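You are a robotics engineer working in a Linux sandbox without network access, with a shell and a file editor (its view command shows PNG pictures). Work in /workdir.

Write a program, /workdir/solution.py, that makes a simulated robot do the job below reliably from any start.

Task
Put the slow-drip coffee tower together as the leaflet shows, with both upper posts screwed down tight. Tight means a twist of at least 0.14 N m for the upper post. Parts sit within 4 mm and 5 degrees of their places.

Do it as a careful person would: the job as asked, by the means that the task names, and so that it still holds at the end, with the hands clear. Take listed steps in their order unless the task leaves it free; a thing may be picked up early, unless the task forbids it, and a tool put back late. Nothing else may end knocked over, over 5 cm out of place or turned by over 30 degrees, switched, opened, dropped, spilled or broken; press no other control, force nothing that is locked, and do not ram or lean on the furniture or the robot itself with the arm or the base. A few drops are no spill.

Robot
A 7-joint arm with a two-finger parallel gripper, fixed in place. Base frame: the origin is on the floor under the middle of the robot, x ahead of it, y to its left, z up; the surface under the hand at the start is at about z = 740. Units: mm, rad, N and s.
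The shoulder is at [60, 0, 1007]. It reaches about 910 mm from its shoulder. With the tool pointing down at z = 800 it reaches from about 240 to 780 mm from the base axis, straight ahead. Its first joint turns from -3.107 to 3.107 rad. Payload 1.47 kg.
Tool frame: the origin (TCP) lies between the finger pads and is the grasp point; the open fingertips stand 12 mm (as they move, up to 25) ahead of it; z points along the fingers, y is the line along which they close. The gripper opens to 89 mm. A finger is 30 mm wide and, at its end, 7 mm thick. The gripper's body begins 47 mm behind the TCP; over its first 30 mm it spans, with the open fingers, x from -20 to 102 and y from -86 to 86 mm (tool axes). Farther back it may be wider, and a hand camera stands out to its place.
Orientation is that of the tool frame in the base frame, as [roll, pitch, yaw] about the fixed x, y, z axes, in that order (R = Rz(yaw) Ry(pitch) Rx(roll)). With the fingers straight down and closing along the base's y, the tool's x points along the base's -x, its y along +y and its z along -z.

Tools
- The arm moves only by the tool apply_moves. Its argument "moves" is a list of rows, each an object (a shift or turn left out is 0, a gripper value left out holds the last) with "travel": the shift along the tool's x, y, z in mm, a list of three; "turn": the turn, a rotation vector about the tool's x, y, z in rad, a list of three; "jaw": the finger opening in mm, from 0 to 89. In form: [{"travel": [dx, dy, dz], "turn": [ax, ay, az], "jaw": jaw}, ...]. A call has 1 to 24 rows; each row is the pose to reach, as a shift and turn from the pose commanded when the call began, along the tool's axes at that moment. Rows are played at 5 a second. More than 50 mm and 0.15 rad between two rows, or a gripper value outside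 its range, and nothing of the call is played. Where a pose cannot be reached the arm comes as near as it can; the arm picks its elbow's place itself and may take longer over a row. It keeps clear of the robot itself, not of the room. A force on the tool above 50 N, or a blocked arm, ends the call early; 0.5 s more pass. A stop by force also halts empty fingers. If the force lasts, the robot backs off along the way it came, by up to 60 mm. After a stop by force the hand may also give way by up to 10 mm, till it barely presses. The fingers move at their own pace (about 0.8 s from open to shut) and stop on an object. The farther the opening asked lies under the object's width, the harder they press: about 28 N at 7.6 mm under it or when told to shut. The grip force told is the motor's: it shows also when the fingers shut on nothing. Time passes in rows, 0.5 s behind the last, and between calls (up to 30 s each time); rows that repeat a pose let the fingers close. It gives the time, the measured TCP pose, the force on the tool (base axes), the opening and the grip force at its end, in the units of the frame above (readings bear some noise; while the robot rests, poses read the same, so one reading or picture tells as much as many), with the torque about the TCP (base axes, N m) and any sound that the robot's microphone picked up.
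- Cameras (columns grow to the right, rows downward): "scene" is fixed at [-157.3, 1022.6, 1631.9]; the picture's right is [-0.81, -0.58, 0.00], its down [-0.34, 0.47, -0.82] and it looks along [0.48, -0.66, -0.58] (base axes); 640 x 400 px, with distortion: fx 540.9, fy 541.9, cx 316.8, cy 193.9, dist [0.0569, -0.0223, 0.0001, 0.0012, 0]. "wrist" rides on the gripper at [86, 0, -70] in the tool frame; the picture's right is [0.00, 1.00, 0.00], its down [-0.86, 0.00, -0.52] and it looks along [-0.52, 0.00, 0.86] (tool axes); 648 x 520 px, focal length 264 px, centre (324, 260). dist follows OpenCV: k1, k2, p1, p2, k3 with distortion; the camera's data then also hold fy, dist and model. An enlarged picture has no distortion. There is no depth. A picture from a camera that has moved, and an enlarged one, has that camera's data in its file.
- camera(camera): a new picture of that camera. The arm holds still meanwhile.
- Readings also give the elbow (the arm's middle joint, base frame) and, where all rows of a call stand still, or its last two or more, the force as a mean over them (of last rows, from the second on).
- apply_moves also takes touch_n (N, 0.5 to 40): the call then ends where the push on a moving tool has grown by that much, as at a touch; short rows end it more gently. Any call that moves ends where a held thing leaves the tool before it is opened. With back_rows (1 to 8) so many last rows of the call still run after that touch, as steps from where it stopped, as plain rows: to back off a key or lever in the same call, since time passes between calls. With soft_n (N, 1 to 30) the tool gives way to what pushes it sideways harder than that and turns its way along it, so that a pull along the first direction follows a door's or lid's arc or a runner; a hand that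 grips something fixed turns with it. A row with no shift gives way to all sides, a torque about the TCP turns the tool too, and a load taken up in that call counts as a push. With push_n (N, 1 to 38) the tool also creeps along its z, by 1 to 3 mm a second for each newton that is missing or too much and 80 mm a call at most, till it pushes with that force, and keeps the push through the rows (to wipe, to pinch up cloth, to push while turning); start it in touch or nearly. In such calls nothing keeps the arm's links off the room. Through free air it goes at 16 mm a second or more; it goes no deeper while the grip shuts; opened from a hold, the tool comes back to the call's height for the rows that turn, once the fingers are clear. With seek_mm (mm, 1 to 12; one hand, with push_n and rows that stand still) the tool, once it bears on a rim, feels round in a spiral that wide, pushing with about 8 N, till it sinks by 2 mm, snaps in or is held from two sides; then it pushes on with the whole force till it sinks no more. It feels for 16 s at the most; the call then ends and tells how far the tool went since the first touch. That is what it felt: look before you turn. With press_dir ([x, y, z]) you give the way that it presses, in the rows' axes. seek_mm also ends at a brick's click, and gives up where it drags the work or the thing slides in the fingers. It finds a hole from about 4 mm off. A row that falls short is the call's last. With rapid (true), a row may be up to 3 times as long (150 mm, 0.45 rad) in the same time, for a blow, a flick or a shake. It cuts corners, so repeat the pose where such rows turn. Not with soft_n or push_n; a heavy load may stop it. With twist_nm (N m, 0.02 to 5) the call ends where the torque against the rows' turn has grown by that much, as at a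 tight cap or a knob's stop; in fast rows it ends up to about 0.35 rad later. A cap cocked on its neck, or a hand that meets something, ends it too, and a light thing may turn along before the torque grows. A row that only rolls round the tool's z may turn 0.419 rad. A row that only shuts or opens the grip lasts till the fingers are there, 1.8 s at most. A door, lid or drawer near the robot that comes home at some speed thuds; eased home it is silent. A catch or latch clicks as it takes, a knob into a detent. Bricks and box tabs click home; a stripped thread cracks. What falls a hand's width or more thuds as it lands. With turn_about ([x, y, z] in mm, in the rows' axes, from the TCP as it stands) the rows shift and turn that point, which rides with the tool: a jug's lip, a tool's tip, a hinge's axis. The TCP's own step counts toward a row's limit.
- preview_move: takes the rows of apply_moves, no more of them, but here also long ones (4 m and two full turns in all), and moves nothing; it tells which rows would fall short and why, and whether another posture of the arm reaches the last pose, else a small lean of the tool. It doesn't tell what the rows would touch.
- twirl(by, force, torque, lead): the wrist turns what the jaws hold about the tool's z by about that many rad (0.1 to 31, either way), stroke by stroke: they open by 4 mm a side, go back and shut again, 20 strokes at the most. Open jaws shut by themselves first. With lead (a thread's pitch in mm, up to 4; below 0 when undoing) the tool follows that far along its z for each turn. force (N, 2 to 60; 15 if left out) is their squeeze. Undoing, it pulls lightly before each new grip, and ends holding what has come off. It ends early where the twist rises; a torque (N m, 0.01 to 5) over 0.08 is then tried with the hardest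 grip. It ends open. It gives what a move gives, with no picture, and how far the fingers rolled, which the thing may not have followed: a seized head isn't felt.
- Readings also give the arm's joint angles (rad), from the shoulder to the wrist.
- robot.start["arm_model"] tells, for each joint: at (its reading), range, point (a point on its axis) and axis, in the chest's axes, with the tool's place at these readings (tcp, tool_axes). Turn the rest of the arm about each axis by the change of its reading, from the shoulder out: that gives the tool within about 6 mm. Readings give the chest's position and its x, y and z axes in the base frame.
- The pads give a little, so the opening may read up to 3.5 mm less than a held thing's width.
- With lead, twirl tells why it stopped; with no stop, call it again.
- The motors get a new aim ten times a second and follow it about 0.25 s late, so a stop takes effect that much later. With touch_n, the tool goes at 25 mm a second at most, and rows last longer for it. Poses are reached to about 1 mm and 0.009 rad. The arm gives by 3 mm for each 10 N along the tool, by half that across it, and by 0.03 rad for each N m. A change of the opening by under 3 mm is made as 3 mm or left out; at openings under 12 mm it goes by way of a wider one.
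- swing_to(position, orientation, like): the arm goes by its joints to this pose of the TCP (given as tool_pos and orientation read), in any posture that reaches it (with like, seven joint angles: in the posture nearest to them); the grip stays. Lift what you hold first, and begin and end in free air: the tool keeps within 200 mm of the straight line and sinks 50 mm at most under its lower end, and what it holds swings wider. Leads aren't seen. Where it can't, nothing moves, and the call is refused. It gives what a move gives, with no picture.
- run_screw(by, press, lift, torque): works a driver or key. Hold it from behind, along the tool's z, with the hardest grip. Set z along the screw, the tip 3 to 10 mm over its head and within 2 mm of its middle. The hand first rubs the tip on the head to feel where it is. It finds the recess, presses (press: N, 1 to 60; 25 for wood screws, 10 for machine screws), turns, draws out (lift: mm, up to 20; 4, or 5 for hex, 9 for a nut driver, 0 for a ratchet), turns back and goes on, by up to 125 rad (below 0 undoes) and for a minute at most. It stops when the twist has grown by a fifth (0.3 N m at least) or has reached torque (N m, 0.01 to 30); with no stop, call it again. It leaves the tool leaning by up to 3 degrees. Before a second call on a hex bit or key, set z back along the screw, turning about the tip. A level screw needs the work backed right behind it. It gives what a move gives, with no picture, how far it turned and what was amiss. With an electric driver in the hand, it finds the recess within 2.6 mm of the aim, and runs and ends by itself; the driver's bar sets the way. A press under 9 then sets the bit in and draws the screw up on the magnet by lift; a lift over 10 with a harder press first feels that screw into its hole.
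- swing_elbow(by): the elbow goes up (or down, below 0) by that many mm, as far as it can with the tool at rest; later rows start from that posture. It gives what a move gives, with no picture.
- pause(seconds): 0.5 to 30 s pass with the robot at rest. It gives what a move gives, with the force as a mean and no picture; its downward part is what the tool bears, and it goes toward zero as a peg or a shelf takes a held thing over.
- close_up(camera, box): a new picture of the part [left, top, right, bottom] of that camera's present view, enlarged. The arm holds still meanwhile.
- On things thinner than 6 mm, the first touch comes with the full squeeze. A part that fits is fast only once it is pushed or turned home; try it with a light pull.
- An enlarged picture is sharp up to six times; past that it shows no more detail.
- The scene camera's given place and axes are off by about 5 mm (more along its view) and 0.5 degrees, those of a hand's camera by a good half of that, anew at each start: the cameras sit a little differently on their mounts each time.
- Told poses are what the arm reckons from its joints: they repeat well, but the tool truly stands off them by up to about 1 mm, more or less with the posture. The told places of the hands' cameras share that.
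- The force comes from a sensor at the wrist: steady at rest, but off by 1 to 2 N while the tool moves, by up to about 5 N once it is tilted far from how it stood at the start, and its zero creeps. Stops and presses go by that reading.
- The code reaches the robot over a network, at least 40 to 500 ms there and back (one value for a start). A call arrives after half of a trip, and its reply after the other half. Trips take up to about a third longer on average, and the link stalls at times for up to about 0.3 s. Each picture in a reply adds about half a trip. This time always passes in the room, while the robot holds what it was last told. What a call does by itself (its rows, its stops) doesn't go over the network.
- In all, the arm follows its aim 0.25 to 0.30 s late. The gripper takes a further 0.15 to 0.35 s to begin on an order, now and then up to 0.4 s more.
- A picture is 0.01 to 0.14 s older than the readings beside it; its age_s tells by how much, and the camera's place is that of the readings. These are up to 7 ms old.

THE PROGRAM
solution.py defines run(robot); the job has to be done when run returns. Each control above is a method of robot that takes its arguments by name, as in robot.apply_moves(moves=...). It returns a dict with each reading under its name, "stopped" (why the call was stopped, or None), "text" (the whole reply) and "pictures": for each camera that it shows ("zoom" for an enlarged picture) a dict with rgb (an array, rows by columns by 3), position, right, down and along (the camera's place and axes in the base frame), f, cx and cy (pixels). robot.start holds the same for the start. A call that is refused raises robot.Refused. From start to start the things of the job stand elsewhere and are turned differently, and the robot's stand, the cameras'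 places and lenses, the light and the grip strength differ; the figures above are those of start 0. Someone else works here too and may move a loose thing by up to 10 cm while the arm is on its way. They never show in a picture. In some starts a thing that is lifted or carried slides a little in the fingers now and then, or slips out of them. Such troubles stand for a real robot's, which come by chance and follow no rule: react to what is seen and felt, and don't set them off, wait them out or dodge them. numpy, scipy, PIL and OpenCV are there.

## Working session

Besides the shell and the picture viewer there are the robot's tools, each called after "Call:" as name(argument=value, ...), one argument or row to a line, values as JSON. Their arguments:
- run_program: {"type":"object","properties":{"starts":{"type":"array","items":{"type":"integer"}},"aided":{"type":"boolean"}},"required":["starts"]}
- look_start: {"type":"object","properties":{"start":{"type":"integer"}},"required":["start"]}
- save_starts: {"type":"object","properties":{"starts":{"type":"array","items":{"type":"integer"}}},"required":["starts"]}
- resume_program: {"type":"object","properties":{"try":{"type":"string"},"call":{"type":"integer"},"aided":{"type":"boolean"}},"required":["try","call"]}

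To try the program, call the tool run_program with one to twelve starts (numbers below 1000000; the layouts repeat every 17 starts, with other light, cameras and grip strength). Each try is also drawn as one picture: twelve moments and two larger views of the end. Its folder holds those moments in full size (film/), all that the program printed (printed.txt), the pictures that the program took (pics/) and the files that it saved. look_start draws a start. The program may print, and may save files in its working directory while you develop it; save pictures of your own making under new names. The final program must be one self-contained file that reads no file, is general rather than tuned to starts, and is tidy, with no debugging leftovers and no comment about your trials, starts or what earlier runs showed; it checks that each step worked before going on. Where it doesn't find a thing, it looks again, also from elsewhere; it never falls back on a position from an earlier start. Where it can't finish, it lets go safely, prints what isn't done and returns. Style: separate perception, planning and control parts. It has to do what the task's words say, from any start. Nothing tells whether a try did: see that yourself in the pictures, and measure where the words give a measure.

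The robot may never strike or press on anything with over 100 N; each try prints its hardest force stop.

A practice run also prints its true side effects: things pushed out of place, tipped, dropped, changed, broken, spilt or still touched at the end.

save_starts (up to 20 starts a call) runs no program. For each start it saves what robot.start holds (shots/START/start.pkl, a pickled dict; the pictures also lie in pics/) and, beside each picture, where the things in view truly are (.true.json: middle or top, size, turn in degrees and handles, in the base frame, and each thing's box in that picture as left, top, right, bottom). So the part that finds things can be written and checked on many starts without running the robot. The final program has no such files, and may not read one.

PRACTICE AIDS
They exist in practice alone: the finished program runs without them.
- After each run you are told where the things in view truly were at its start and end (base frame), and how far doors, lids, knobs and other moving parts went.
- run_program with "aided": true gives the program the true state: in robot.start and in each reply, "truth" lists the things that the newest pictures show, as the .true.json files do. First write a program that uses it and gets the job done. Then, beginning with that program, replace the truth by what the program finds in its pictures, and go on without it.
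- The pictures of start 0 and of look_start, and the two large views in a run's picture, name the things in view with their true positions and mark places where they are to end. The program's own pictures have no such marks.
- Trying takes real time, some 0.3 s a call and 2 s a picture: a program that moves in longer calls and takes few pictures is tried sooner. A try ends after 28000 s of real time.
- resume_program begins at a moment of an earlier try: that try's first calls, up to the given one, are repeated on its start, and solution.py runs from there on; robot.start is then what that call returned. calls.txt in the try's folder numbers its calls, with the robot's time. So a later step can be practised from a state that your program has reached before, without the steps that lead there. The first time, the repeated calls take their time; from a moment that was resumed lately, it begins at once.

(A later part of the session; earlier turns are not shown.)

Call:
run_program(
  starts=[248,249,250,251,252,253,254,255,257,258],
  aided=true,
)

```text
start 248: the program ran to its end; ended at 2907 s after 1216 calls; force stops 0; side effects: none; picture: runs/030_start248/film.png
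truly, at the start (base frame, mm): tower base middle [456.0, 415.0, 793.0], turned -131.0 degrees; drip server middle [200.0, 436.0, 770.0], turned 140.0 degrees; server funnel middle [109.0, 491.0, 749.0], turned 41.0 degrees; grounds cylinder middle [273.0, 627.0, 786.0], turned -45.0 degrees; drip spreader middle [57.0, 622.0, 753.0], turned 70.0 degrees; drip valve middle [284.0, 518.0, 769.0], turned -45.0 degrees; water globe middle [334.0, 567.0, 790.0], turned -45.0 degrees; globe lid middle [224.0, 578.0, 764.0], turned -45.0 degrees; post finial middle [191.0, 618.0, 762.0], turned 97.0 degrees; tower shelf middle [325.0, 679.0, 762.0], turned -45.0 degrees; drip server middle [521.0, 159.0, 772.0], turned -127.0 degrees; server funnel middle [599.0, 106.0, 759.0], turned -54.0 degrees; grounds cylinder middle [835.0, 44.0, 762.0], turned -142.0 degrees; drip spreader middle [790.0, 62.0, 753.0], turned 110.0 degrees; drip valve middle [469.0, 255.0, 757.0], turned -74.0 degrees; water globe middle [661.0, 175.0, 777.0], turned -152.0 degrees
truly, at the end (base frame, mm): tower base middle [456.0, 415.0, 793.0], turned -131.0 degrees; drip server middle [427.0, 382.0, 774.0], turned 140.0 degrees; server funnel middle [486.0, 449.0, 799.0], turned 31.0 degrees; grounds cylinder middle [428.0, 382.0, 851.0], turned -88.0 degrees; drip spreader middle [428.0, 382.0, 886.0], turned 40.0 degrees; drip valve middle [487.0, 442.0, 934.0], turned 0.0 degrees; water globe middle [287.0, 584.0, 777.0], turned -142.0 degrees; globe lid middle [224.0, 578.0, 764.0], turned -45.0 degrees; post finial middle [191.0, 618.0, 762.0], turned 97.0 degrees; tower shelf middle [456.0, 416.0, 829.0], turned -131.0 degrees; drip server middle [485.0, 449.0, 774.0], turned -114.0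 degrees; server funnel middle [427.0, 382.0, 799.0], turned -20.0 degrees; grounds cylinder middle [486.0, 450.0, 851.0], turned -45.0 degrees; drip spreader middle [486.0, 451.0, 886.0], turned 143.0 degrees; drip valve middle [431.0, 276.0, 752.0], turned -65.0 degrees; water globe middle [509.0, 87.0, 766.0], turned 29.0 degrees
Not done: valve, finial, finial, globe, globe, lid, lid
10 troubles

start 249: the program ran to its end; ended at 1598 s after 744 calls; force stops 0; side effects: none; picture: runs/030_start249/film.png
truly, at the start (base frame, mm): tower base middle [470.0, 111.0, 793.0], turned -94.0 degrees; drip server middle [347.0, 315.0, 772.0], turned -90.0 degrees; server funnel middle [280.0, 438.0, 749.0], turned -72.0 degrees; grounds cylinder middle [487.0, 400.0, 786.0], turned -90.0 degrees; drip spreader middle [442.0, 548.0, 753.0], turned 100.0 degrees; drip valve middle [364.0, 372.0, 767.0], turned 92.0 degrees; water globe middle [487.0, 315.0, 790.0], turned -90.0 degrees; globe lid middle [417.0, 400.0, 764.0], turned -90.0 degrees; post finial middle [372.0, 505.0, 762.0], turned -107.0 degrees; tower shelf middle [560.0, 400.0, 762.0], turned -90.0 degrees; drip server middle [347.0, -115.0, 772.0], turned -90.0 degrees; server funnel middle [458.0, -371.0, 749.0], turned 161.0 degrees; grounds cylinder middle [516.0, -139.0, 774.0], turned 3.0 degrees; drip spreader middle [389.0, -271.0, 763.0], turned 68.0 degrees; drip valve middle [497.0, -91.0, 767.0], turned -24.0 degrees; water globe middle [358.0, -18.0, 774.0], turned -61.0 degrees
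truly, at the end (base frame, mm): tower base middle [470.0, 111.0, 793.0], turned -94.0 degrees; drip server middle [474.0, 156.0, 774.0], turned -85.0 degrees; server funnel middle [468.0, 66.0, 799.0], turned -57.0 degrees; grounds cylinder middle [474.0, 156.0, 851.0], turned -117.0 degrees; drip spreader middle [474.0, 156.0, 886.0], turned 87.0 degrees; drip valve middle [474.0, 156.0, 927.0], turned 65.0 degrees; water globe middle [475.0, 156.0, 966.0], turned -150.0 degrees; globe lid middle [474.0, 156.0, 1007.0], turned -121.0 degrees; post finial middle [478.0, 219.0, 938.0], turned -122.0 degrees; tower shelf middle [470.0, 111.0, 829.0], turned -94.0 degrees; drip server middle [467.0, 65.0, 774.0], turned 2.0 degrees; server funnel middle [474.0, 156.0, 799.0], turned 87.0 degrees; grounds cylinder middle [467.0, 67.0, 851.0], turned -75.0 degrees; drip spreader middle [468.0, 67.0, 886.0], turned 114.0 degrees; drip valve middle [467.0, 66.0, 927.0], turned -9.0 degrees; water globe middle [467.0, 66.0, 966.0], turned -43.0 degrees
The tower is complete.
2 troubles

start 250: the program ran to its end; ended at 1594 s after 791 calls; force stops 0; side effects: none; picture: runs/030_start250/film.png
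truly, at the start (base frame, mm): tower base middle [487.0, -19.0, 793.0], turned 21.0 degrees; drip server middle [331.0, 403.0, 762.0], turned -56.0 degrees; server funnel middle [358.0, 276.0, 757.0], turned 169.0 degrees; grounds cylinder middle [542.0, 282.0, 786.0], turned -92.0 degrees; drip spreader middle [489.0, 373.0, 763.0], turned -76.0 degrees; drip valve middle [345.0, 204.0, 757.0], turned -122.0 degrees; water globe middle [504.0, 206.0, 784.0], turned 90.0 degrees; globe lid middle [472.0, 284.0, 764.0], turned -92.0 degrees; post finial middle [398.0, 484.0, 752.0], turned 101.0 degrees; tower shelf middle [615.0, 280.0, 762.0], turned -92.0 degrees; drip server middle [395.0, -154.0, 768.0], turned -106.0 degrees; server funnel middle [397.0, -374.0, 759.0], turned -1.0 degrees; grounds cylinder middle [537.0, -300.0, 786.0], turned -90.0 degrees; drip spreader middle [431.0, -470.0, 753.0], turned 119.0 degrees; drip valve middle [509.0, -152.0, 757.0], turned -145.0 degrees; water globe middle [537.0, -215.0, 790.0], turned -90.0 degrees
truly, at the end (base frame, mm): tower base middle [487.0, -19.0, 793.0], turned 21.0 degrees; drip server middle [529.0, -3.0, 774.0], turned -137.0 degrees; server funnel middle [445.0, -35.0, 799.0], turned 162.0 degrees; grounds cylinder middle [529.0, -3.0, 851.0], turned -134.0 degrees; drip spreader middle [446.0, -36.0, 886.0], turned -133.0 degrees; drip valve middle [530.0, -3.0, 927.0], turned -161.0 degrees; water globe middle [530.0, -3.0, 966.0], turned 94.0 degrees; globe lid middle [447.0, -34.0, 1007.0], turned -131.0 degrees; post finial middle [588.0, 20.0, 938.0], turned -157.0 degrees; tower shelf middle [487.0, -18.0, 922.0], turned -159.0 degrees; drip server middle [445.0, -35.0, 774.0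], turned -15.0 degrees; server funnel middle [529.0, -3.0, 799.0], turned 47.0 degrees; grounds cylinder middle [445.0, -35.0, 851.0], turned -42.0 degrees; drip spreader middle [528.0, -2.0, 886.0], turned 60.0 degrees; drip valve middle [446.0, -35.0, 927.0], turned -101.0 degrees; water globe middle [446.0, -35.0, 966.0], turned -69.0 degrees
The tower is complete.
3 troubles

start 251: the program ran to its end; ended at 2499 s after 1092 calls; force stops 0; side effects: none; picture: runs/030_start251/film.png
truly, at the start (base frame, mm): tower base middle [385.0, 467.0, 793.0], turned -40.0 degrees; drip server middle [-79.0, 609.0, 762.0], turned -136.0 degrees; server funnel middle [104.0, 588.0, 759.0], turned -150.0 degrees; grounds cylinder middle [167.0, 663.0, 786.0], turned -45.0 degrees; drip spreader middle [6.0, 699.0, 759.0], turned 153.0 degrees; drip valve middle [178.0, 553.0, 769.0], turned -45.0 degrees; water globe middle [227.0, 603.0, 790.0], turned -45.0 degrees; globe lid middle [101.0, 460.0, 759.0], turned 131.0 degrees; post finial middle [60.0, 798.0, 752.0], turned 94.0 degrees; tower shelf middle [219.0, 714.0, 762.0], turned -45.0 degrees; drip server middle [411.0, 198.0, 772.0], turned 35.0 degrees; server funnel middle [493.0, 139.0, 759.0], turned -45.0 degrees; grounds cylinder middle [631.0, 50.0, 774.0], turned -88.0 degrees; drip spreader middle [553.0, 79.0, 763.0], turned -45.0 degrees; drip valve middle [379.0, 267.0, 757.0], turned 137.0 degrees; water globe middle [532.0, 299.0, 790.0], turned -45.0 degrees
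truly, at the end (base frame, mm): tower base middle [385.0, 467.0, 793.0], turned -40.0 degrees; drip server middle [351.0, 497.0, 774.0], turned -127.0 degrees; server funnel middle [350.0, 496.0, 799.0], turned -160.0 degrees; grounds cylinder middle [420.0, 437.0, 851.0], turned -8.0 degrees; drip spreader middle [352.0, 497.0, 886.0], turned 79.0 degrees; drip valve middle [178.0, 553.0, 769.0], turned -45.0 degrees; water globe middle [228.0, 603.0, 790.0], turned -45.0 degrees; globe lid middle [101.0, 460.0, 759.0], turned 131.0 degrees; post finial middle [60.0, 798.0, 752.0], turned 94.0 degrees; tower shelf middle [385.0, 466.0, 829.0], turned -40.0 degrees; drip server middle [420.0, 439.0, 774.0], turned 40.0 degrees; server funnel middle [421.0, 439.0, 799.0], turned -56.0 degrees; grounds cylinder middle [351.0, 496.0, 851.0], turned 5.0 degrees; drip spreader middle [421.0, 438.0, 886.0], turned -19.0 degrees; drip valve middle [379.0, 267.0, 757.0], turned 137.0 degrees; water globe middle [532.0, 299.0, 790.0], turned -45.0 degrees
                                                ^^^^^^^^^^^^^^^^^^^^^^^^^^^^^^^^^^^^^^^
RuntimeError: too many troubles

7 troubles

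start 252: the program ran to its end; ended at 1648 s after 817 calls; force stops 0; side effects: none; picture: runs/030_start252/film.png
truly, at the start (base frame, mm): tower base middle [481.0, -17.0, 793.0], turned -149.0 degrees; drip server middle [298.0, 208.0, 769.0], turned -80.0 degrees; server funnel middle [347.0, 300.0, 759.0], turned -90.0 degrees; grounds cylinder middle [487.0, 300.0, 786.0], turned -90.0 degrees; drip spreader middle [505.0, 468.0, 753.0], turned -118.0 degrees; drip valve middle [294.0, 357.0, 757.0], turned 159.0 degrees; water globe middle [487.0, 215.0, 790.0], turned -90.0 degrees; globe lid middle [417.0, 300.0, 764.0], turned -90.0 degrees; post finial middle [364.0, 458.0, 752.0], turned 136.0 degrees; tower shelf middle [560.0, 300.0, 762.0], turned -90.0 degrees; drip server middle [335.0, -194.0, 772.0], turned 125.0 degrees; server funnel middle [347.0, -300.0, 759.0], turned -90.0 degrees; grounds cylinder middle [481.0, -336.0, 784.0], turned 92.0 degrees; drip spreader middle [418.0, -369.0, 763.0], turned 142.0 degrees; drip valve middle [425.0, -251.0, 767.0], turned 153.0 degrees; water globe middle [445.0, -181.0, 784.0], turned -146.0 degrees
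truly, at the end (base frame, mm): tower base middle [481.0, -17.0, 793.0], turned -149.0 degrees; drip server middle [520.0, 6.0, 774.0], turned 132.0 degrees; server funnel middle [520.0, 6.0, 799.0], turned -138.0 degrees; grounds cylinder middle [521.0, 6.0, 851.0], turned -126.0 degrees; drip spreader middle [521.0, 6.0, 886.0], turned -34.0 degrees; drip valve middle [520.0, 6.0, 927.0], turned 103.0 degrees; water globe middle [521.0, 6.0, 966.0], turned -119.0 degrees; globe lid middle [443.0, -40.0, 1007.0], turned -145.0 degrees; post finial middle [574.0, 38.0, 938.0], turned 142.0 degrees; tower shelf middle [481.0, -17.0, 922.0], turned -149.0 degrees; drip server middle [443.0, -41.0, 774.0], turned 170.0 degrees; server funnel middle [443.0, -40.0, 799.0], turned -44.0 degrees; grounds cylinder middle [444.0, -40.0, 851.0], turned 145.0 degrees; drip spreader middle [445.0, -40.0, 886.0], turned -178.0 degrees; drip valve middle [443.0, -40.0, 927.0], turned -166.0 degrees; water globe middle [443.0, -40.0, 966.0], turned -127.0 degrees
The tower is complete.
3 troubles

start 253: the program ran to its end; ended at 2861 s after 1085 calls; force stops 0; side effects: none; picture: runs/030_start253/film.png
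truly, at the start (base frame, mm): tower base middle [395.0, 423.0, 793.0], turned 74.0 degrees; drip server middle [116.0, 506.0, 772.0], turned 14.0 degrees; server funnel middle [-28.0, 551.0, 749.0], turned -65.0 degrees; grounds cylinder middle [184.0, 682.0, 775.0], turned -157.0 degrees; drip spreader middle [43.0, 630.0, 763.0], turned 99.0 degrees; drip valve middle [171.0, 466.0, 767.0], turned -2.0 degrees; water globe middle [274.0, 571.0, 790.0], turned -42.0 degrees; globe lid middle [164.0, 577.0, 764.0], turned -42.0 degrees; post finial middle [97.0, 715.0, 752.0], turned 101.0 degrees; tower shelf middle [261.0, 683.0, 762.0], turned -43.0 degrees; drip server middle [409.0, 189.0, 769.0], turned 130.0 degrees; server funnel middle [560.0, 125.0, 759.0], turned 128.0 degrees; grounds cylinder middle [627.0, 203.0, 786.0], turned -45.0 degrees; drip spreader middle [766.0, 106.0, 753.0], turned -24.0 degrees; drip valve middle [515.0, 309.0, 757.0], turned -168.0 degrees; water globe middle [567.0, 263.0, 790.0], turned -45.0 degrees
truly, at the end (base frame, mm): tower base middle [395.0, 423.0, 793.0], turned 74.0 degrees; drip server middle [408.0, 467.0, 774.0], turned -46.0 degrees; server funnel middle [408.0, 467.0, 799.0], turned -93.0 degrees; grounds cylinder middle [383.0, 380.0, 851.0], turned 61.0 degrees; drip spreader middle [383.0, 380.0, 886.0], turned 60.0 degrees; drip valve middle [408.0, 466.0, 927.0], turned -11.0 degrees; water globe middle [408.0, 466.0, 966.0], turned -71.0 degrees; globe lid middle [384.0, 380.0, 1007.0], turned -61.0 degrees; post finial middle [425.0, 527.0, 938.0], turned 25.0 degrees; tower shelf middle [395.0, 423.0, 829.0], turned -106.0 degrees; drip server middle [383.0, 379.0, 774.0], turned -140.0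 degrees; server funnel middle [382.0, 380.0, 799.0], turned 159.0 degrees; grounds cylinder middle [408.0, 467.0, 851.0], turned 4.0 degrees; drip spreader middle [409.0, 467.0, 886.0], turned -4.0 degrees; drip valve middle [383.0, 379.0, 927.0], turned -114.0 degrees; water globe middle [384.0, 379.0, 966.0], turned -19.0 degrees
The tower is complete.
3 troubles

start 254: the program ran to its end; ended at 2100 s after 1070 calls; force stops 0; side effects: none; picture: runs/030_start254/film.png
truly, at the start (base frame, mm): tower base middle [418.0, 402.0, 793.0], turned -138.0 degrees; drip server middle [223.0, 425.0, 772.0], turned 96.0 degrees; server funnel middle [122.0, 472.0, 759.0], turned -125.0 degrees; grounds cylinder middle [238.0, 592.0, 786.0], turned -45.0 degrees; drip spreader middle [31.0, 587.0, 758.0], turned -15.0 degrees; drip valve middle [236.0, 512.0, 767.0], turned -140.0 degrees; water globe middle [298.0, 532.0, 790.0], turned -45.0 degrees; globe lid middle [189.0, 542.0, 764.0], turned -45.0 degrees; post finial middle [175.0, 606.0, 762.0], turned 149.0 degrees; tower shelf middle [290.0, 643.0, 762.0], turned -45.0 degrees; drip server middle [462.0, 109.0, 769.0], turned -180.0 degrees; server funnel middle [637.0, 60.0, 759.0], turned -71.0 degrees; grounds cylinder middle [602.0, 136.0, 784.0], turned 127.0 degrees; drip spreader middle [752.0, 59.0, 760.0], turned 89.0 degrees; drip valve middle [454.0, 216.0, 757.0], turned -179.0 degrees; water globe middle [608.0, 232.0, 790.0], turned -45.0 degrees
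truly, at the end (base frame, mm): tower base middle [418.0, 402.0, 793.0], turned -138.0 degrees; drip server middle [385.0, 373.0, 774.0], turned 67.0 degrees; server funnel middle [385.0, 373.0, 799.0], turned -163.0 degrees; grounds cylinder middle [385.0, 374.0, 851.0], turned -84.0 degrees; drip spreader middle [385.0, 374.0, 886.0], turned -45.0 degrees; drip valve middle [385.0, 373.0, 927.0], turned -150.0 degrees; water globe middle [386.0, 373.0, 966.0], turned -6.0 degrees; globe lid middle [386.0, 373.0, 1007.0], turned -73.0 degrees; post finial middle [338.0, 331.0, 938.0], turned 120.0 degrees; tower shelf middle [418.0, 403.0, 829.0], turned -138.0 degrees; drip server middle [452.0, 433.0, 774.0], turned -143.0 degrees; server funnel middle [453.0, 433.0, 799.0], turned -10.0 degrees; grounds cylinder middle [452.0, 433.0, 851.0], turned -167.0 degrees; drip spreader middle [453.0, 434.0, 886.0], turned 157.0 degrees; drip valve middle [452.0, 433.0, 927.0], turned -1.0 degrees; water globe middle [452.0, 434.0, 966.0], turned -20.0 degrees
The tower is complete.
7 troubles

start 255: the program ran to its end; ended at 1558 s after 598 calls; force stops 0; side effects: none; picture: runs/030_start255/film.png
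truly, at the start (base frame, mm): tower base middle [522.0, 74.0, 793.0], turned -152.0 degrees; drip server middle [369.0, 248.0, 772.0], turned 34.0 degrees; server funnel middle [365.0, 435.0, 759.0], turned -154.0 degrees; grounds cylinder middle [537.0, 350.0, 786.0], turned -90.0 degrees; drip spreader middle [518.0, 515.0, 753.0], turned -4.0 degrees; drip valve middle [444.0, 293.0, 767.0], turned 88.0 degrees; water globe middle [537.0, 265.0, 790.0], turned -90.0 degrees; globe lid middle [467.0, 350.0, 764.0], turned -90.0 degrees; post finial middle [416.0, 524.0, 752.0], turned 2.0 degrees; tower shelf middle [610.0, 350.0, 762.0], turned -90.0 degrees; drip server middle [370.0, -129.0, 772.0], turned 178.0 degrees; server funnel middle [396.0, -221.0, 759.0], turned 73.0 degrees; grounds cylinder middle [497.0, -412.0, 774.0], turned -32.0 degrees; drip spreader middle [414.0, -403.0, 753.0], turned -67.0 degrees; drip valve middle [428.0, -83.0, 757.0], turned -33.0 degrees; water globe middle [499.0, -94.0, 766.0], turned 63.0 degrees
truly, at the end (base frame, mm): tower base middle [521.0, 76.0, 793.0], turned -153.0 degrees; drip server middle [561.0, 97.0, 774.0], turned -12.0 degrees; server funnel middle [561.0, 96.0, 799.0], turned 152.0 degrees; grounds cylinder middle [482.0, 55.0, 851.0], turned -129.0 degrees; drip spreader middle [563.0, 96.0, 886.0], turned -10.0 degrees; drip valve middle [444.0, 293.0, 767.0], turned 88.0 degrees; water globe middle [537.0, 265.0, 790.0], turned -90.0 degrees; globe lid middle [467.0, 350.0, 764.0], turned -90.0 degrees; post finial middle [416.0, 524.0, 752.0], turned 2.0 degrees; tower shelf middle [521.0, 76.0, 829.0], turned -153.0 degrees; drip server middle [480.0, 55.0, 774.0], turned -164.0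 degrees; server funnel middle [481.0, 55.0, 799.0], turned 106.0 degrees; grounds cylinder middle [562.0, 96.0, 851.0], turned 5.0 degrees; drip spreader middle [482.0, 55.0, 886.0], turned -31.0 degrees; drip valve middle [428.0, -83.0, 757.0], turned -33.0 degrees; water globe middle [502.0, -98.0, 767.0], turned 7.0 degrees
                                                ^^^^^^^^^^^^^^^^^^^^^^^^^^^^^^^^^^^^^^^
RuntimeError: too many troubles

6 troubles

start 257: the program ran to its end; ended at 1799 s after 740 calls; force stops 0; side effects: none; picture: runs/030_start257/film.png
truly, at the start (base frame, mm): tower base middle [607.0, 177.0, 793.0], turned -27.0 degrees; drip server middle [490.0, 377.0, 772.0], turned -76.0 degrees; server funnel middle [475.0, 461.0, 759.0], turned -157.0 degrees; grounds cylinder middle [637.0, 450.0, 786.0], turned -90.0 degrees; drip spreader middle [594.0, 634.0, 753.0], turned -81.0 degrees; drip valve middle [567.0, 413.0, 767.0], turned -75.0 degrees; water globe middle [637.0, 365.0, 790.0], turned -90.0 degrees; globe lid middle [443.0, 574.0, 755.0], turned 1.0 degrees; post finial middle [554.0, 490.0, 762.0], turned 22.0 degrees; tower shelf middle [710.0, 450.0, 762.0], turned -90.0 degrees; drip server middle [497.0, -65.0, 772.0], turned -90.0 degrees; server funnel middle [497.0, -150.0, 759.0], turned -90.0 degrees; grounds cylinder middle [637.0, -150.0, 786.0], turned -90.0 degrees; drip spreader middle [497.0, -235.0, 763.0], turned -90.0 degrees; drip valve middle [624.0, -87.0, 767.0], turned -81.0 degrees; water globe middle [623.0, 28.0, 774.0], turned 174.0 degrees
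truly, at the end (base frame, mm): tower base middle [607.0, 177.0, 793.0], turned -27.0 degrees; drip server middle [567.0, 197.0, 774.0], turned -140.0 degrees; server funnel middle [567.0, 197.0, 799.0], turned 172.0 degrees; grounds cylinder middle [648.0, 157.0, 851.0], turned -135.0 degrees; drip spreader middle [569.0, 197.0, 886.0], turned -108.0 degrees; drip valve middle [568.0, 197.0, 927.0], turned -116.0 degrees; water globe middle [568.0, 197.0, 966.0], turned -91.0 degrees; globe lid middle [568.0, 197.0, 1007.0], turned -20.0 degrees; post finial middle [511.0, 226.0, 938.0], turned 9.0 degrees; tower shelf middle [607.0, 177.0, 829.0], turned 153.0 degrees; drip server middle [648.0, 157.0, 774.0], turned -30.0 degrees; server funnel middle [649.0, 157.0, 799.0], turned -61.0 degrees; grounds cylinder middle [568.0, 197.0, 851.0], turned -59.0 degrees; drip spreader middle [649.0, 157.0, 886.0], turned -44.0 degrees; drip valve middle [648.0, 156.0, 927.0], turned -51.0 degrees; water globe middle [647.0, 156.0, 966.0], turned -167.0 degrees
The tower is complete.
1 troubles

start 258: the program ran to its end; ended at 2137 s after 851 calls; force stops 0; side effects: none; picture: runs/030_start258/film.png
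truly, at the start (base frame, mm): tower base middle [520.0, 134.0, 793.0], turned 11.0 degrees; drip server middle [341.0, 309.0, 768.0], turned -98.0 degrees; server funnel middle [457.0, 378.0, 759.0], turned 109.0 degrees; grounds cylinder middle [537.0, 400.0, 786.0], turned -90.0 degrees; drip spreader middle [490.0, 507.0, 763.0], turned -165.0 degrees; drip valve middle [312.0, 382.0, 757.0], turned 88.0 degrees; water globe middle [537.0, 315.0, 790.0], turned -90.0 degrees; globe lid middle [335.0, 540.0, 754.0], turned -136.0 degrees; post finial middle [503.0, 574.0, 752.0], turned 102.0 degrees; tower shelf middle [610.0, 400.0, 762.0], turned -90.0 degrees; drip server middle [374.0, -60.0, 770.0], turned 154.0 degrees; server funnel middle [414.0, -373.0, 749.0], turned 156.0 degrees; grounds cylinder middle [403.0, -204.0, 784.0], turned 38.0 degrees; drip spreader middle [450.0, -285.0, 763.0], turned 41.0 degrees; drip valve middle [558.0, -12.0, 757.0], turned -70.0 degrees; water globe middle [537.0, -115.0, 790.0], turned -90.0 degrees
truly, at the end (base frame, mm): tower base middle [520.0, 134.0, 793.0], turned 11.0 degrees; drip server middle [565.0, 142.0, 774.0], turned -53.0 degrees; server funnel middle [474.0, 125.0, 799.0], turned 145.0 degrees; grounds cylinder middle [477.0, 125.0, 851.0], turned -121.0 degrees; drip spreader middle [477.0, 126.0, 886.0], turned 171.0 degrees; drip valve middle [566.0, 142.0, 927.0], turned 51.0 degrees; water globe middle [478.0, 126.0, 966.0], turned -144.0 degrees; globe lid middle [567.0, 142.0, 1007.0], turned -113.0 degrees; post finial middle [414.0, 114.0, 938.0], turned -133.0 degrees; tower shelf middle [520.0, 134.0, 829.0], turned -169.0 degrees; drip server middle [475.0, 125.0, 774.0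], turned -110.0 degrees; server funnel middle [565.0, 142.0, 799.0], turned 80.0 degrees; grounds cylinder middle [565.0, 143.0, 851.0], turned 36.0 degrees; drip spreader middle [564.0, 143.0, 886.0], turned 87.0 degrees; drip valve middle [477.0, 126.0, 927.0], turned -179.0 degrees; water globe middle [566.0, 142.0, 966.0], turned -49.0 degrees
The tower is complete.
5 troubles
```

```bash
cd /workdir; ls; ls runs | tail -30; cat show.sh; wc -l src/*
```

```text
build.py
cm.py
data
debug.py
dev.py
devlib.py
e1.py
e10.py
e11.py
e2.py
e3.py
e4.py
e5.py
e6.py
e7.py
e8.py
e9.py
ed.py
exp.py
exp1.py
fitdev.py
geo
inject.py
inject2.py
mont.py
pics
probe.py
runs
shots
show.sh
solution.py
solution_028.py
src
src_015
src_019
src_020
src_023
src_025
src_028
start0
t1.py
t10.py
t11.py
t12.py
t13.py
t14.py
t15.py
t16.py
t17.py
t18.py
t19.py
t2.py
t20.py
t21.py
t22.py
t23.py
t24.py
t25.py
t26.py
t27.py
t28.py
t29.py
t3.py
t30.py
t31.py
t32.py
t33.py
t34.py
t4.py
t40.py
t41.py
t42.py
t43.py
t44.py
t45.py
t46.py
t47.py
t48.py
t5.py
t50.py
t51.py
t52.py
t53.py
t54.py
t55.py
t6.py
t60.py
t61.py
t62.py
t63.py
t64.py
t65.py
t66.py
t67.py
t68.py
t69.py
t7.py
t70.py
t71.py
t8.py
t9.py
t_cal.py
t_fing.py
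t_geo.py
tmp
027_start244
027_start245
027_start246
027_start247
028_start248
028_start249
028_start250
028_start251
028_start252
028_start253
028_start254
028_start255
028_start256
028_start257
028_start258
028_start259
029_start248
029_start251
029_start254
029_start257
030_start248
030_start249
030_start250
030_start251
030_start252
030_start253
030_start254
030_start255
030_start257
030_start258
grep "INJECT\|TROUBLE\|UNKNOWN\|  new\|gone\|review\|set down\|left True\|^[A-Za-z]*Error\|SLID\|SEEK" $1/log.txt | awk '/review 0/{skip=1;next} /review|INJECT|TROUBLE|SLID|SEEK|set down/{skip=0} !skip' | grep -v "injected slipped" | grep -v "review.*missing \[\]" | sed 's/ base \[.*missing/ missing/; s/ [0-9]* c[0-9]*\]/]/; s/a move fell short (stopped in row [0-9]*: the held thing left the tool[^)]*)/LOST/; s/  */ /g' | cut -c1-110
   239 src/1_geometry.py
   159 src/2_kit.py
   298 src/3_vision.py
   335 src/4_scene.py
   182 src/5_workplace.py
   540 src/6_planning.py
   153 src/7_control.py
   472 src/8_job.py
  2378 total
```

```bash
cd /workdir; for s in 248 251 255; do echo "=== $s"; bash show.sh runs/030_start$s | cut -c1-220 | tail -45; done
```

```text
=== 248
[879] INJECT post 93.0
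[930] new post [527.1 497.2 885.7] tilt 0.0 score 0.00
[1205] set down [597.57 110.97 771.74] [-0.24 0.97 0. ]
[1225] SLID 121 d [ 1.65 -0. 0.76] [ -0. -78.1 0. ] score 0.67
[1258] new cylinder [596. 125. 771.9] tilt 89.7 score 0.62
[1258] gone cylinder [589.1 148.4 797. ] tilt 129.1 score 0.00
[1588] INJECT shelf 178.0
[1633] new shelf [409. 463.4 751.4] tilt 17.7 score 0.73
[1633] set down NUDGE shelf [409. 463.4 751.4] tilt 17.7 score 0.73 [-35.36 -35.36 0. ] [ 0.28 0.08 -0.96]
[1703] set down NUDGE shelf [373.2 432.1 750.1] tilt 14.0 score 0.81 [-17.68 -17.68 0. ] [ 0.21 -0.21 -0.96]
[1767] set down NUDGE shelf [361.6 421.3 744.1] tilt 0.0 score 0.84 [20.71 77.27 0. ] [ 0.55 -0.15 -0.83]
[1844] new shelf [353.3 443.1 743.7] tilt 0.0 score 0.90
[1844] gone shelf [361.6 421.3 744.1] tilt 0.0 score 0.84
[1880] SLID 182 d [-0.13 0.01 3.85] [-0. -2.4 -0.1] score 0.71
[2006] INJECT valve 170.0
[2053] new globe [286.5 585.1 775.8] tilt 101.9 score 0.49
[2053] new valve [359. 573.3 767.5] tilt 179.2 score 0.57
[2053] gone globe [334.1 567. 789.7] tilt 0.0 score 0.76
[2053] UNKNOWN drip valve [487.0, 443.0, 934.0] -26.0 39
[2197] set down [511.06 75.51 767. ] [-0.15 0.85 -0.5 ]
[2246] new valve [507.4 72.1 751. ] tilt 65.9 score 0.62
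[2246] gone valve [508.8 90.3 758.8] tilt 120.2 score 0.00
[2246] UNKNOWN drip valve [487.0, 443.0, 934.0] -26.0 39
[2300] TROUBLE a valve has slipped or met something [541.4 112.5 798.9] 0.0
[2323] new valve [536.9 92. 751.4] tilt 65.0 score 0.69
[2323] UNKNOWN drip valve [487.0, 443.0, 934.0] -26.0 39
[2394] TROUBLE the hand met something on its way down [474.4 443.1 991.3] 23.1
[2395] set down [543.85 78.61 744.79] [-0.4 0.82 0.41]
[2442] UNKNOWN drip valve [486.0, 443.0, 934.0] -28.0 35
[2520] TROUBLE the hand met something on its way down [466. 452.9 987.8] 23.1
[2520] set down [540.88 79.23 748.91] [-0.52 0.84 0.18]
[2569] UNKNOWN drip valve [485.0, 439.0, 935.0] -22.0 48
[2602] TROUBLE a move was stopped (stopped in row 6: the held thing left the tool; the commanded pose is now t
[2627] new valve [606. 183.6 762.1] tilt 93.1 score 0.68
[2627] UNKNOWN drip valve [485.0, 439.0, 935.0] -22.0 48
[2674] set down [514.43 56.52 767.74] [-0.17 0.98 0. ]
[2712] UNKNOWN drip valve [485.0, 439.0, 935.0] -22.0 48
[2769] set down [593.65 132.02 761.59] [-0.24 0.97 0. ]
[2802] UNKNOWN drip valve [485.0, 439.0, 935.0] -22.0 48
[2860] SEEK straight 9.0 22.7 22.2
[2870] SEEK 10.0 to [-6.78 8.8 17.12] 22.8
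[2882] SLID 284 d [0.09 0.14 3.73] [-0. 9. -0.1] score 0.78
[2897] TROUBLE the hand met something on its way down [463.9 457.6 985.3] 22.8
[2898] set down [593.73 133.6 763.49] [-0.23 0.97 -0.05]
[2903] TROUBLE a move was stopped (stopped in row 15: the held thing left the tool; the commanded pose is now 
=== 251
[1311] UNKNOWN drip valve [178.0, 553.0, 769.0] -45.0 0
[1311] UNKNOWN water globe [228.0, 603.0, 790.0] -45.0 0
[1311] UNKNOWN drip spreader [421.0, 438.0, 886.0] -19.0 0
[1483] new spreader [165.5 954.2 756.7] tilt 151.3 score 0.38
[1483] new spreader [891.9 495.8 754. ] tilt 13.8 score 0.33
[1483] UNKNOWN drip spreader [352.0, 497.0, 886.0] 79.0 0
[1483] UNKNOWN drip spreader [421.0, 438.0, 886.0] -19.0 0
[1526] verify [187, 188, 189, 190] spreader [165.5 954.2 756.7] tilt 151.3 score 0.38 -> gone
[1575] verify [191, 192, 193, 194] spreader [891.9 495.8 754. ] tilt 13.8 score 0.33 -> gone
[1651] new spreader [367. 79.9 749.1] tilt 57.7 score 0.31
[1651] new spreader [-19.6 463.8 752.8] tilt 107.3 score 0.30
[1651] UNKNOWN drip spreader [352.0, 497.0, 886.0] 79.0 0
[1651] UNKNOWN drip spreader [421.0, 438.0, 886.0] -19.0 0
[1697] verify [207, 208, 209, 210] spreader [367. 79.9 749.1] tilt 57.7 score 0.31 -> gone
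[1745] verify [211, 212, 213, 214] spreader [-19.6 463.8 752.8] tilt 107.3 score 0.30 -> gone
[1745] TROUBLE no spreader is to be found [-29.7 486.8 901.6] 0.0
[1828] review 10 views 215-226 missing ['spreader']
[1828] UNKNOWN drip spreader [352.0, 497.0, 886.0] 79.0 0
[1828] UNKNOWN drip spreader [421.0, 438.0, 886.0] -19.0 0
[1876] new spreader [408.2 428. 817.2] tilt 75.6 score 0.48
[1876] new spreader [418.6 681.5 763.4] tilt 60.5 score 0.44
[1876] UNKNOWN drip spreader [352.0, 497.0, 886.0] 79.0 0
[1876] UNKNOWN drip spreader [421.0, 438.0, 886.0] -19.0 0
[1939] verify [232, 233, 234, 235] spreader [408.2 428. 817.2] tilt 75.6 score 0.48 -> gone
[1980] verify [236, 237, 238, 239] spreader [418.6 681.5 763.4] tilt 60.5 score 0.44 -> gone
[2145] new spreader [165.6 953.1 757.7] tilt 85.9 score 0.37
[2145] new spreader [275.4 845.3 760.2] tilt 31.8 score 0.35
[2145] UNKNOWN drip spreader [352.0, 497.0, 886.0] 79.0 0
[2145] UNKNOWN drip spreader [421.0, 438.0, 886.0] -19.0 0
[2186] verify [272, 273, 274, 275] spreader [165.6 953.1 757.7] tilt 85.9 score 0.37 -> gone
[2186] new spreader [256.1 858.9 768.9] tilt 85.3 score 0.41
[2231] verify [276, 277, 278, 279] spreader [275.4 845.3 760.2] tilt 31.8 score 0.35 -> gone
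[2231] new spreader [274.5 842.9 770.6] tilt 124.7 score 0.43
[2284] TROUBLE no spreader can be reached [330. 723. 852.2] 0.0
[2354] UNKNOWN drip spreader [352.0, 497.0, 886.0] 79.0 0
[2354] UNKNOWN drip spreader [421.0, 438.0, 886.0] -19.0 0
[2354] TROUBLE no spreader can be reached [ -17. 581.3 1081. ] 0.0
[2425] UNKNOWN drip spreader [352.0, 497.0, 886.0] 79.0 0
[2425] UNKNOWN drip spreader [421.0, 438.0, 886.0] -19.0 0
[2425] TROUBLE no spreader can be reached [ -15.5 581.8 1081.1] 0.0
[2499] UNKNOWN drip spreader [352.0, 497.0, 886.0] 79.0 0
[2499] UNKNOWN drip spreader [421.0, 438.0, 886.0] -19.0 0
[2499] TROUBLE no spreader can be reached [ -15.6 581.8 1081. ] 0.0
 if len(TROUBLES) > MAXT[0] or (len(TROUBLES) > 3 and len(set(TROUBLES[-4:])) == 1 and "slipped" not in TROUBL
RuntimeError: too many troubles
=== 255
[357] SLID 43 d [-0.02 -0.24 7.71] [-0. -0.2 0. ] score 0.83
[479] SLID 57 d [0.26 0.31 2.84] [-0. 2.2 0.2] score 0.73
[1194] INJECT shelf 178.0
[1241] new shelf [559.8 19.8 753.3] tilt 10.9 score 0.75
[1297] TROUBLE the fingers met something beside a globe [494.3 -92.2 840.1] 68.4
[1326] TROUBLE no shelf can be reached [ 462.6 -239. 987.4] 68.4
[1394] TROUBLE no shelf can be reached [ 308.4 470.6 1050.1] 68.4
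[1476] TROUBLE no shelf can be reached [ 308.3 470.2 1050.3] 68.4
[1558] TROUBLE no shelf can be reached [ 308.8 470.4 1050.3] 68.4
 if len(TROUBLES) > MAXT[0] or (len(TROUBLES) > 3 and len(set(TROUBLES[-4:])) == 1 and "slipped" not in TROUBL
RuntimeError: too many troubles
```

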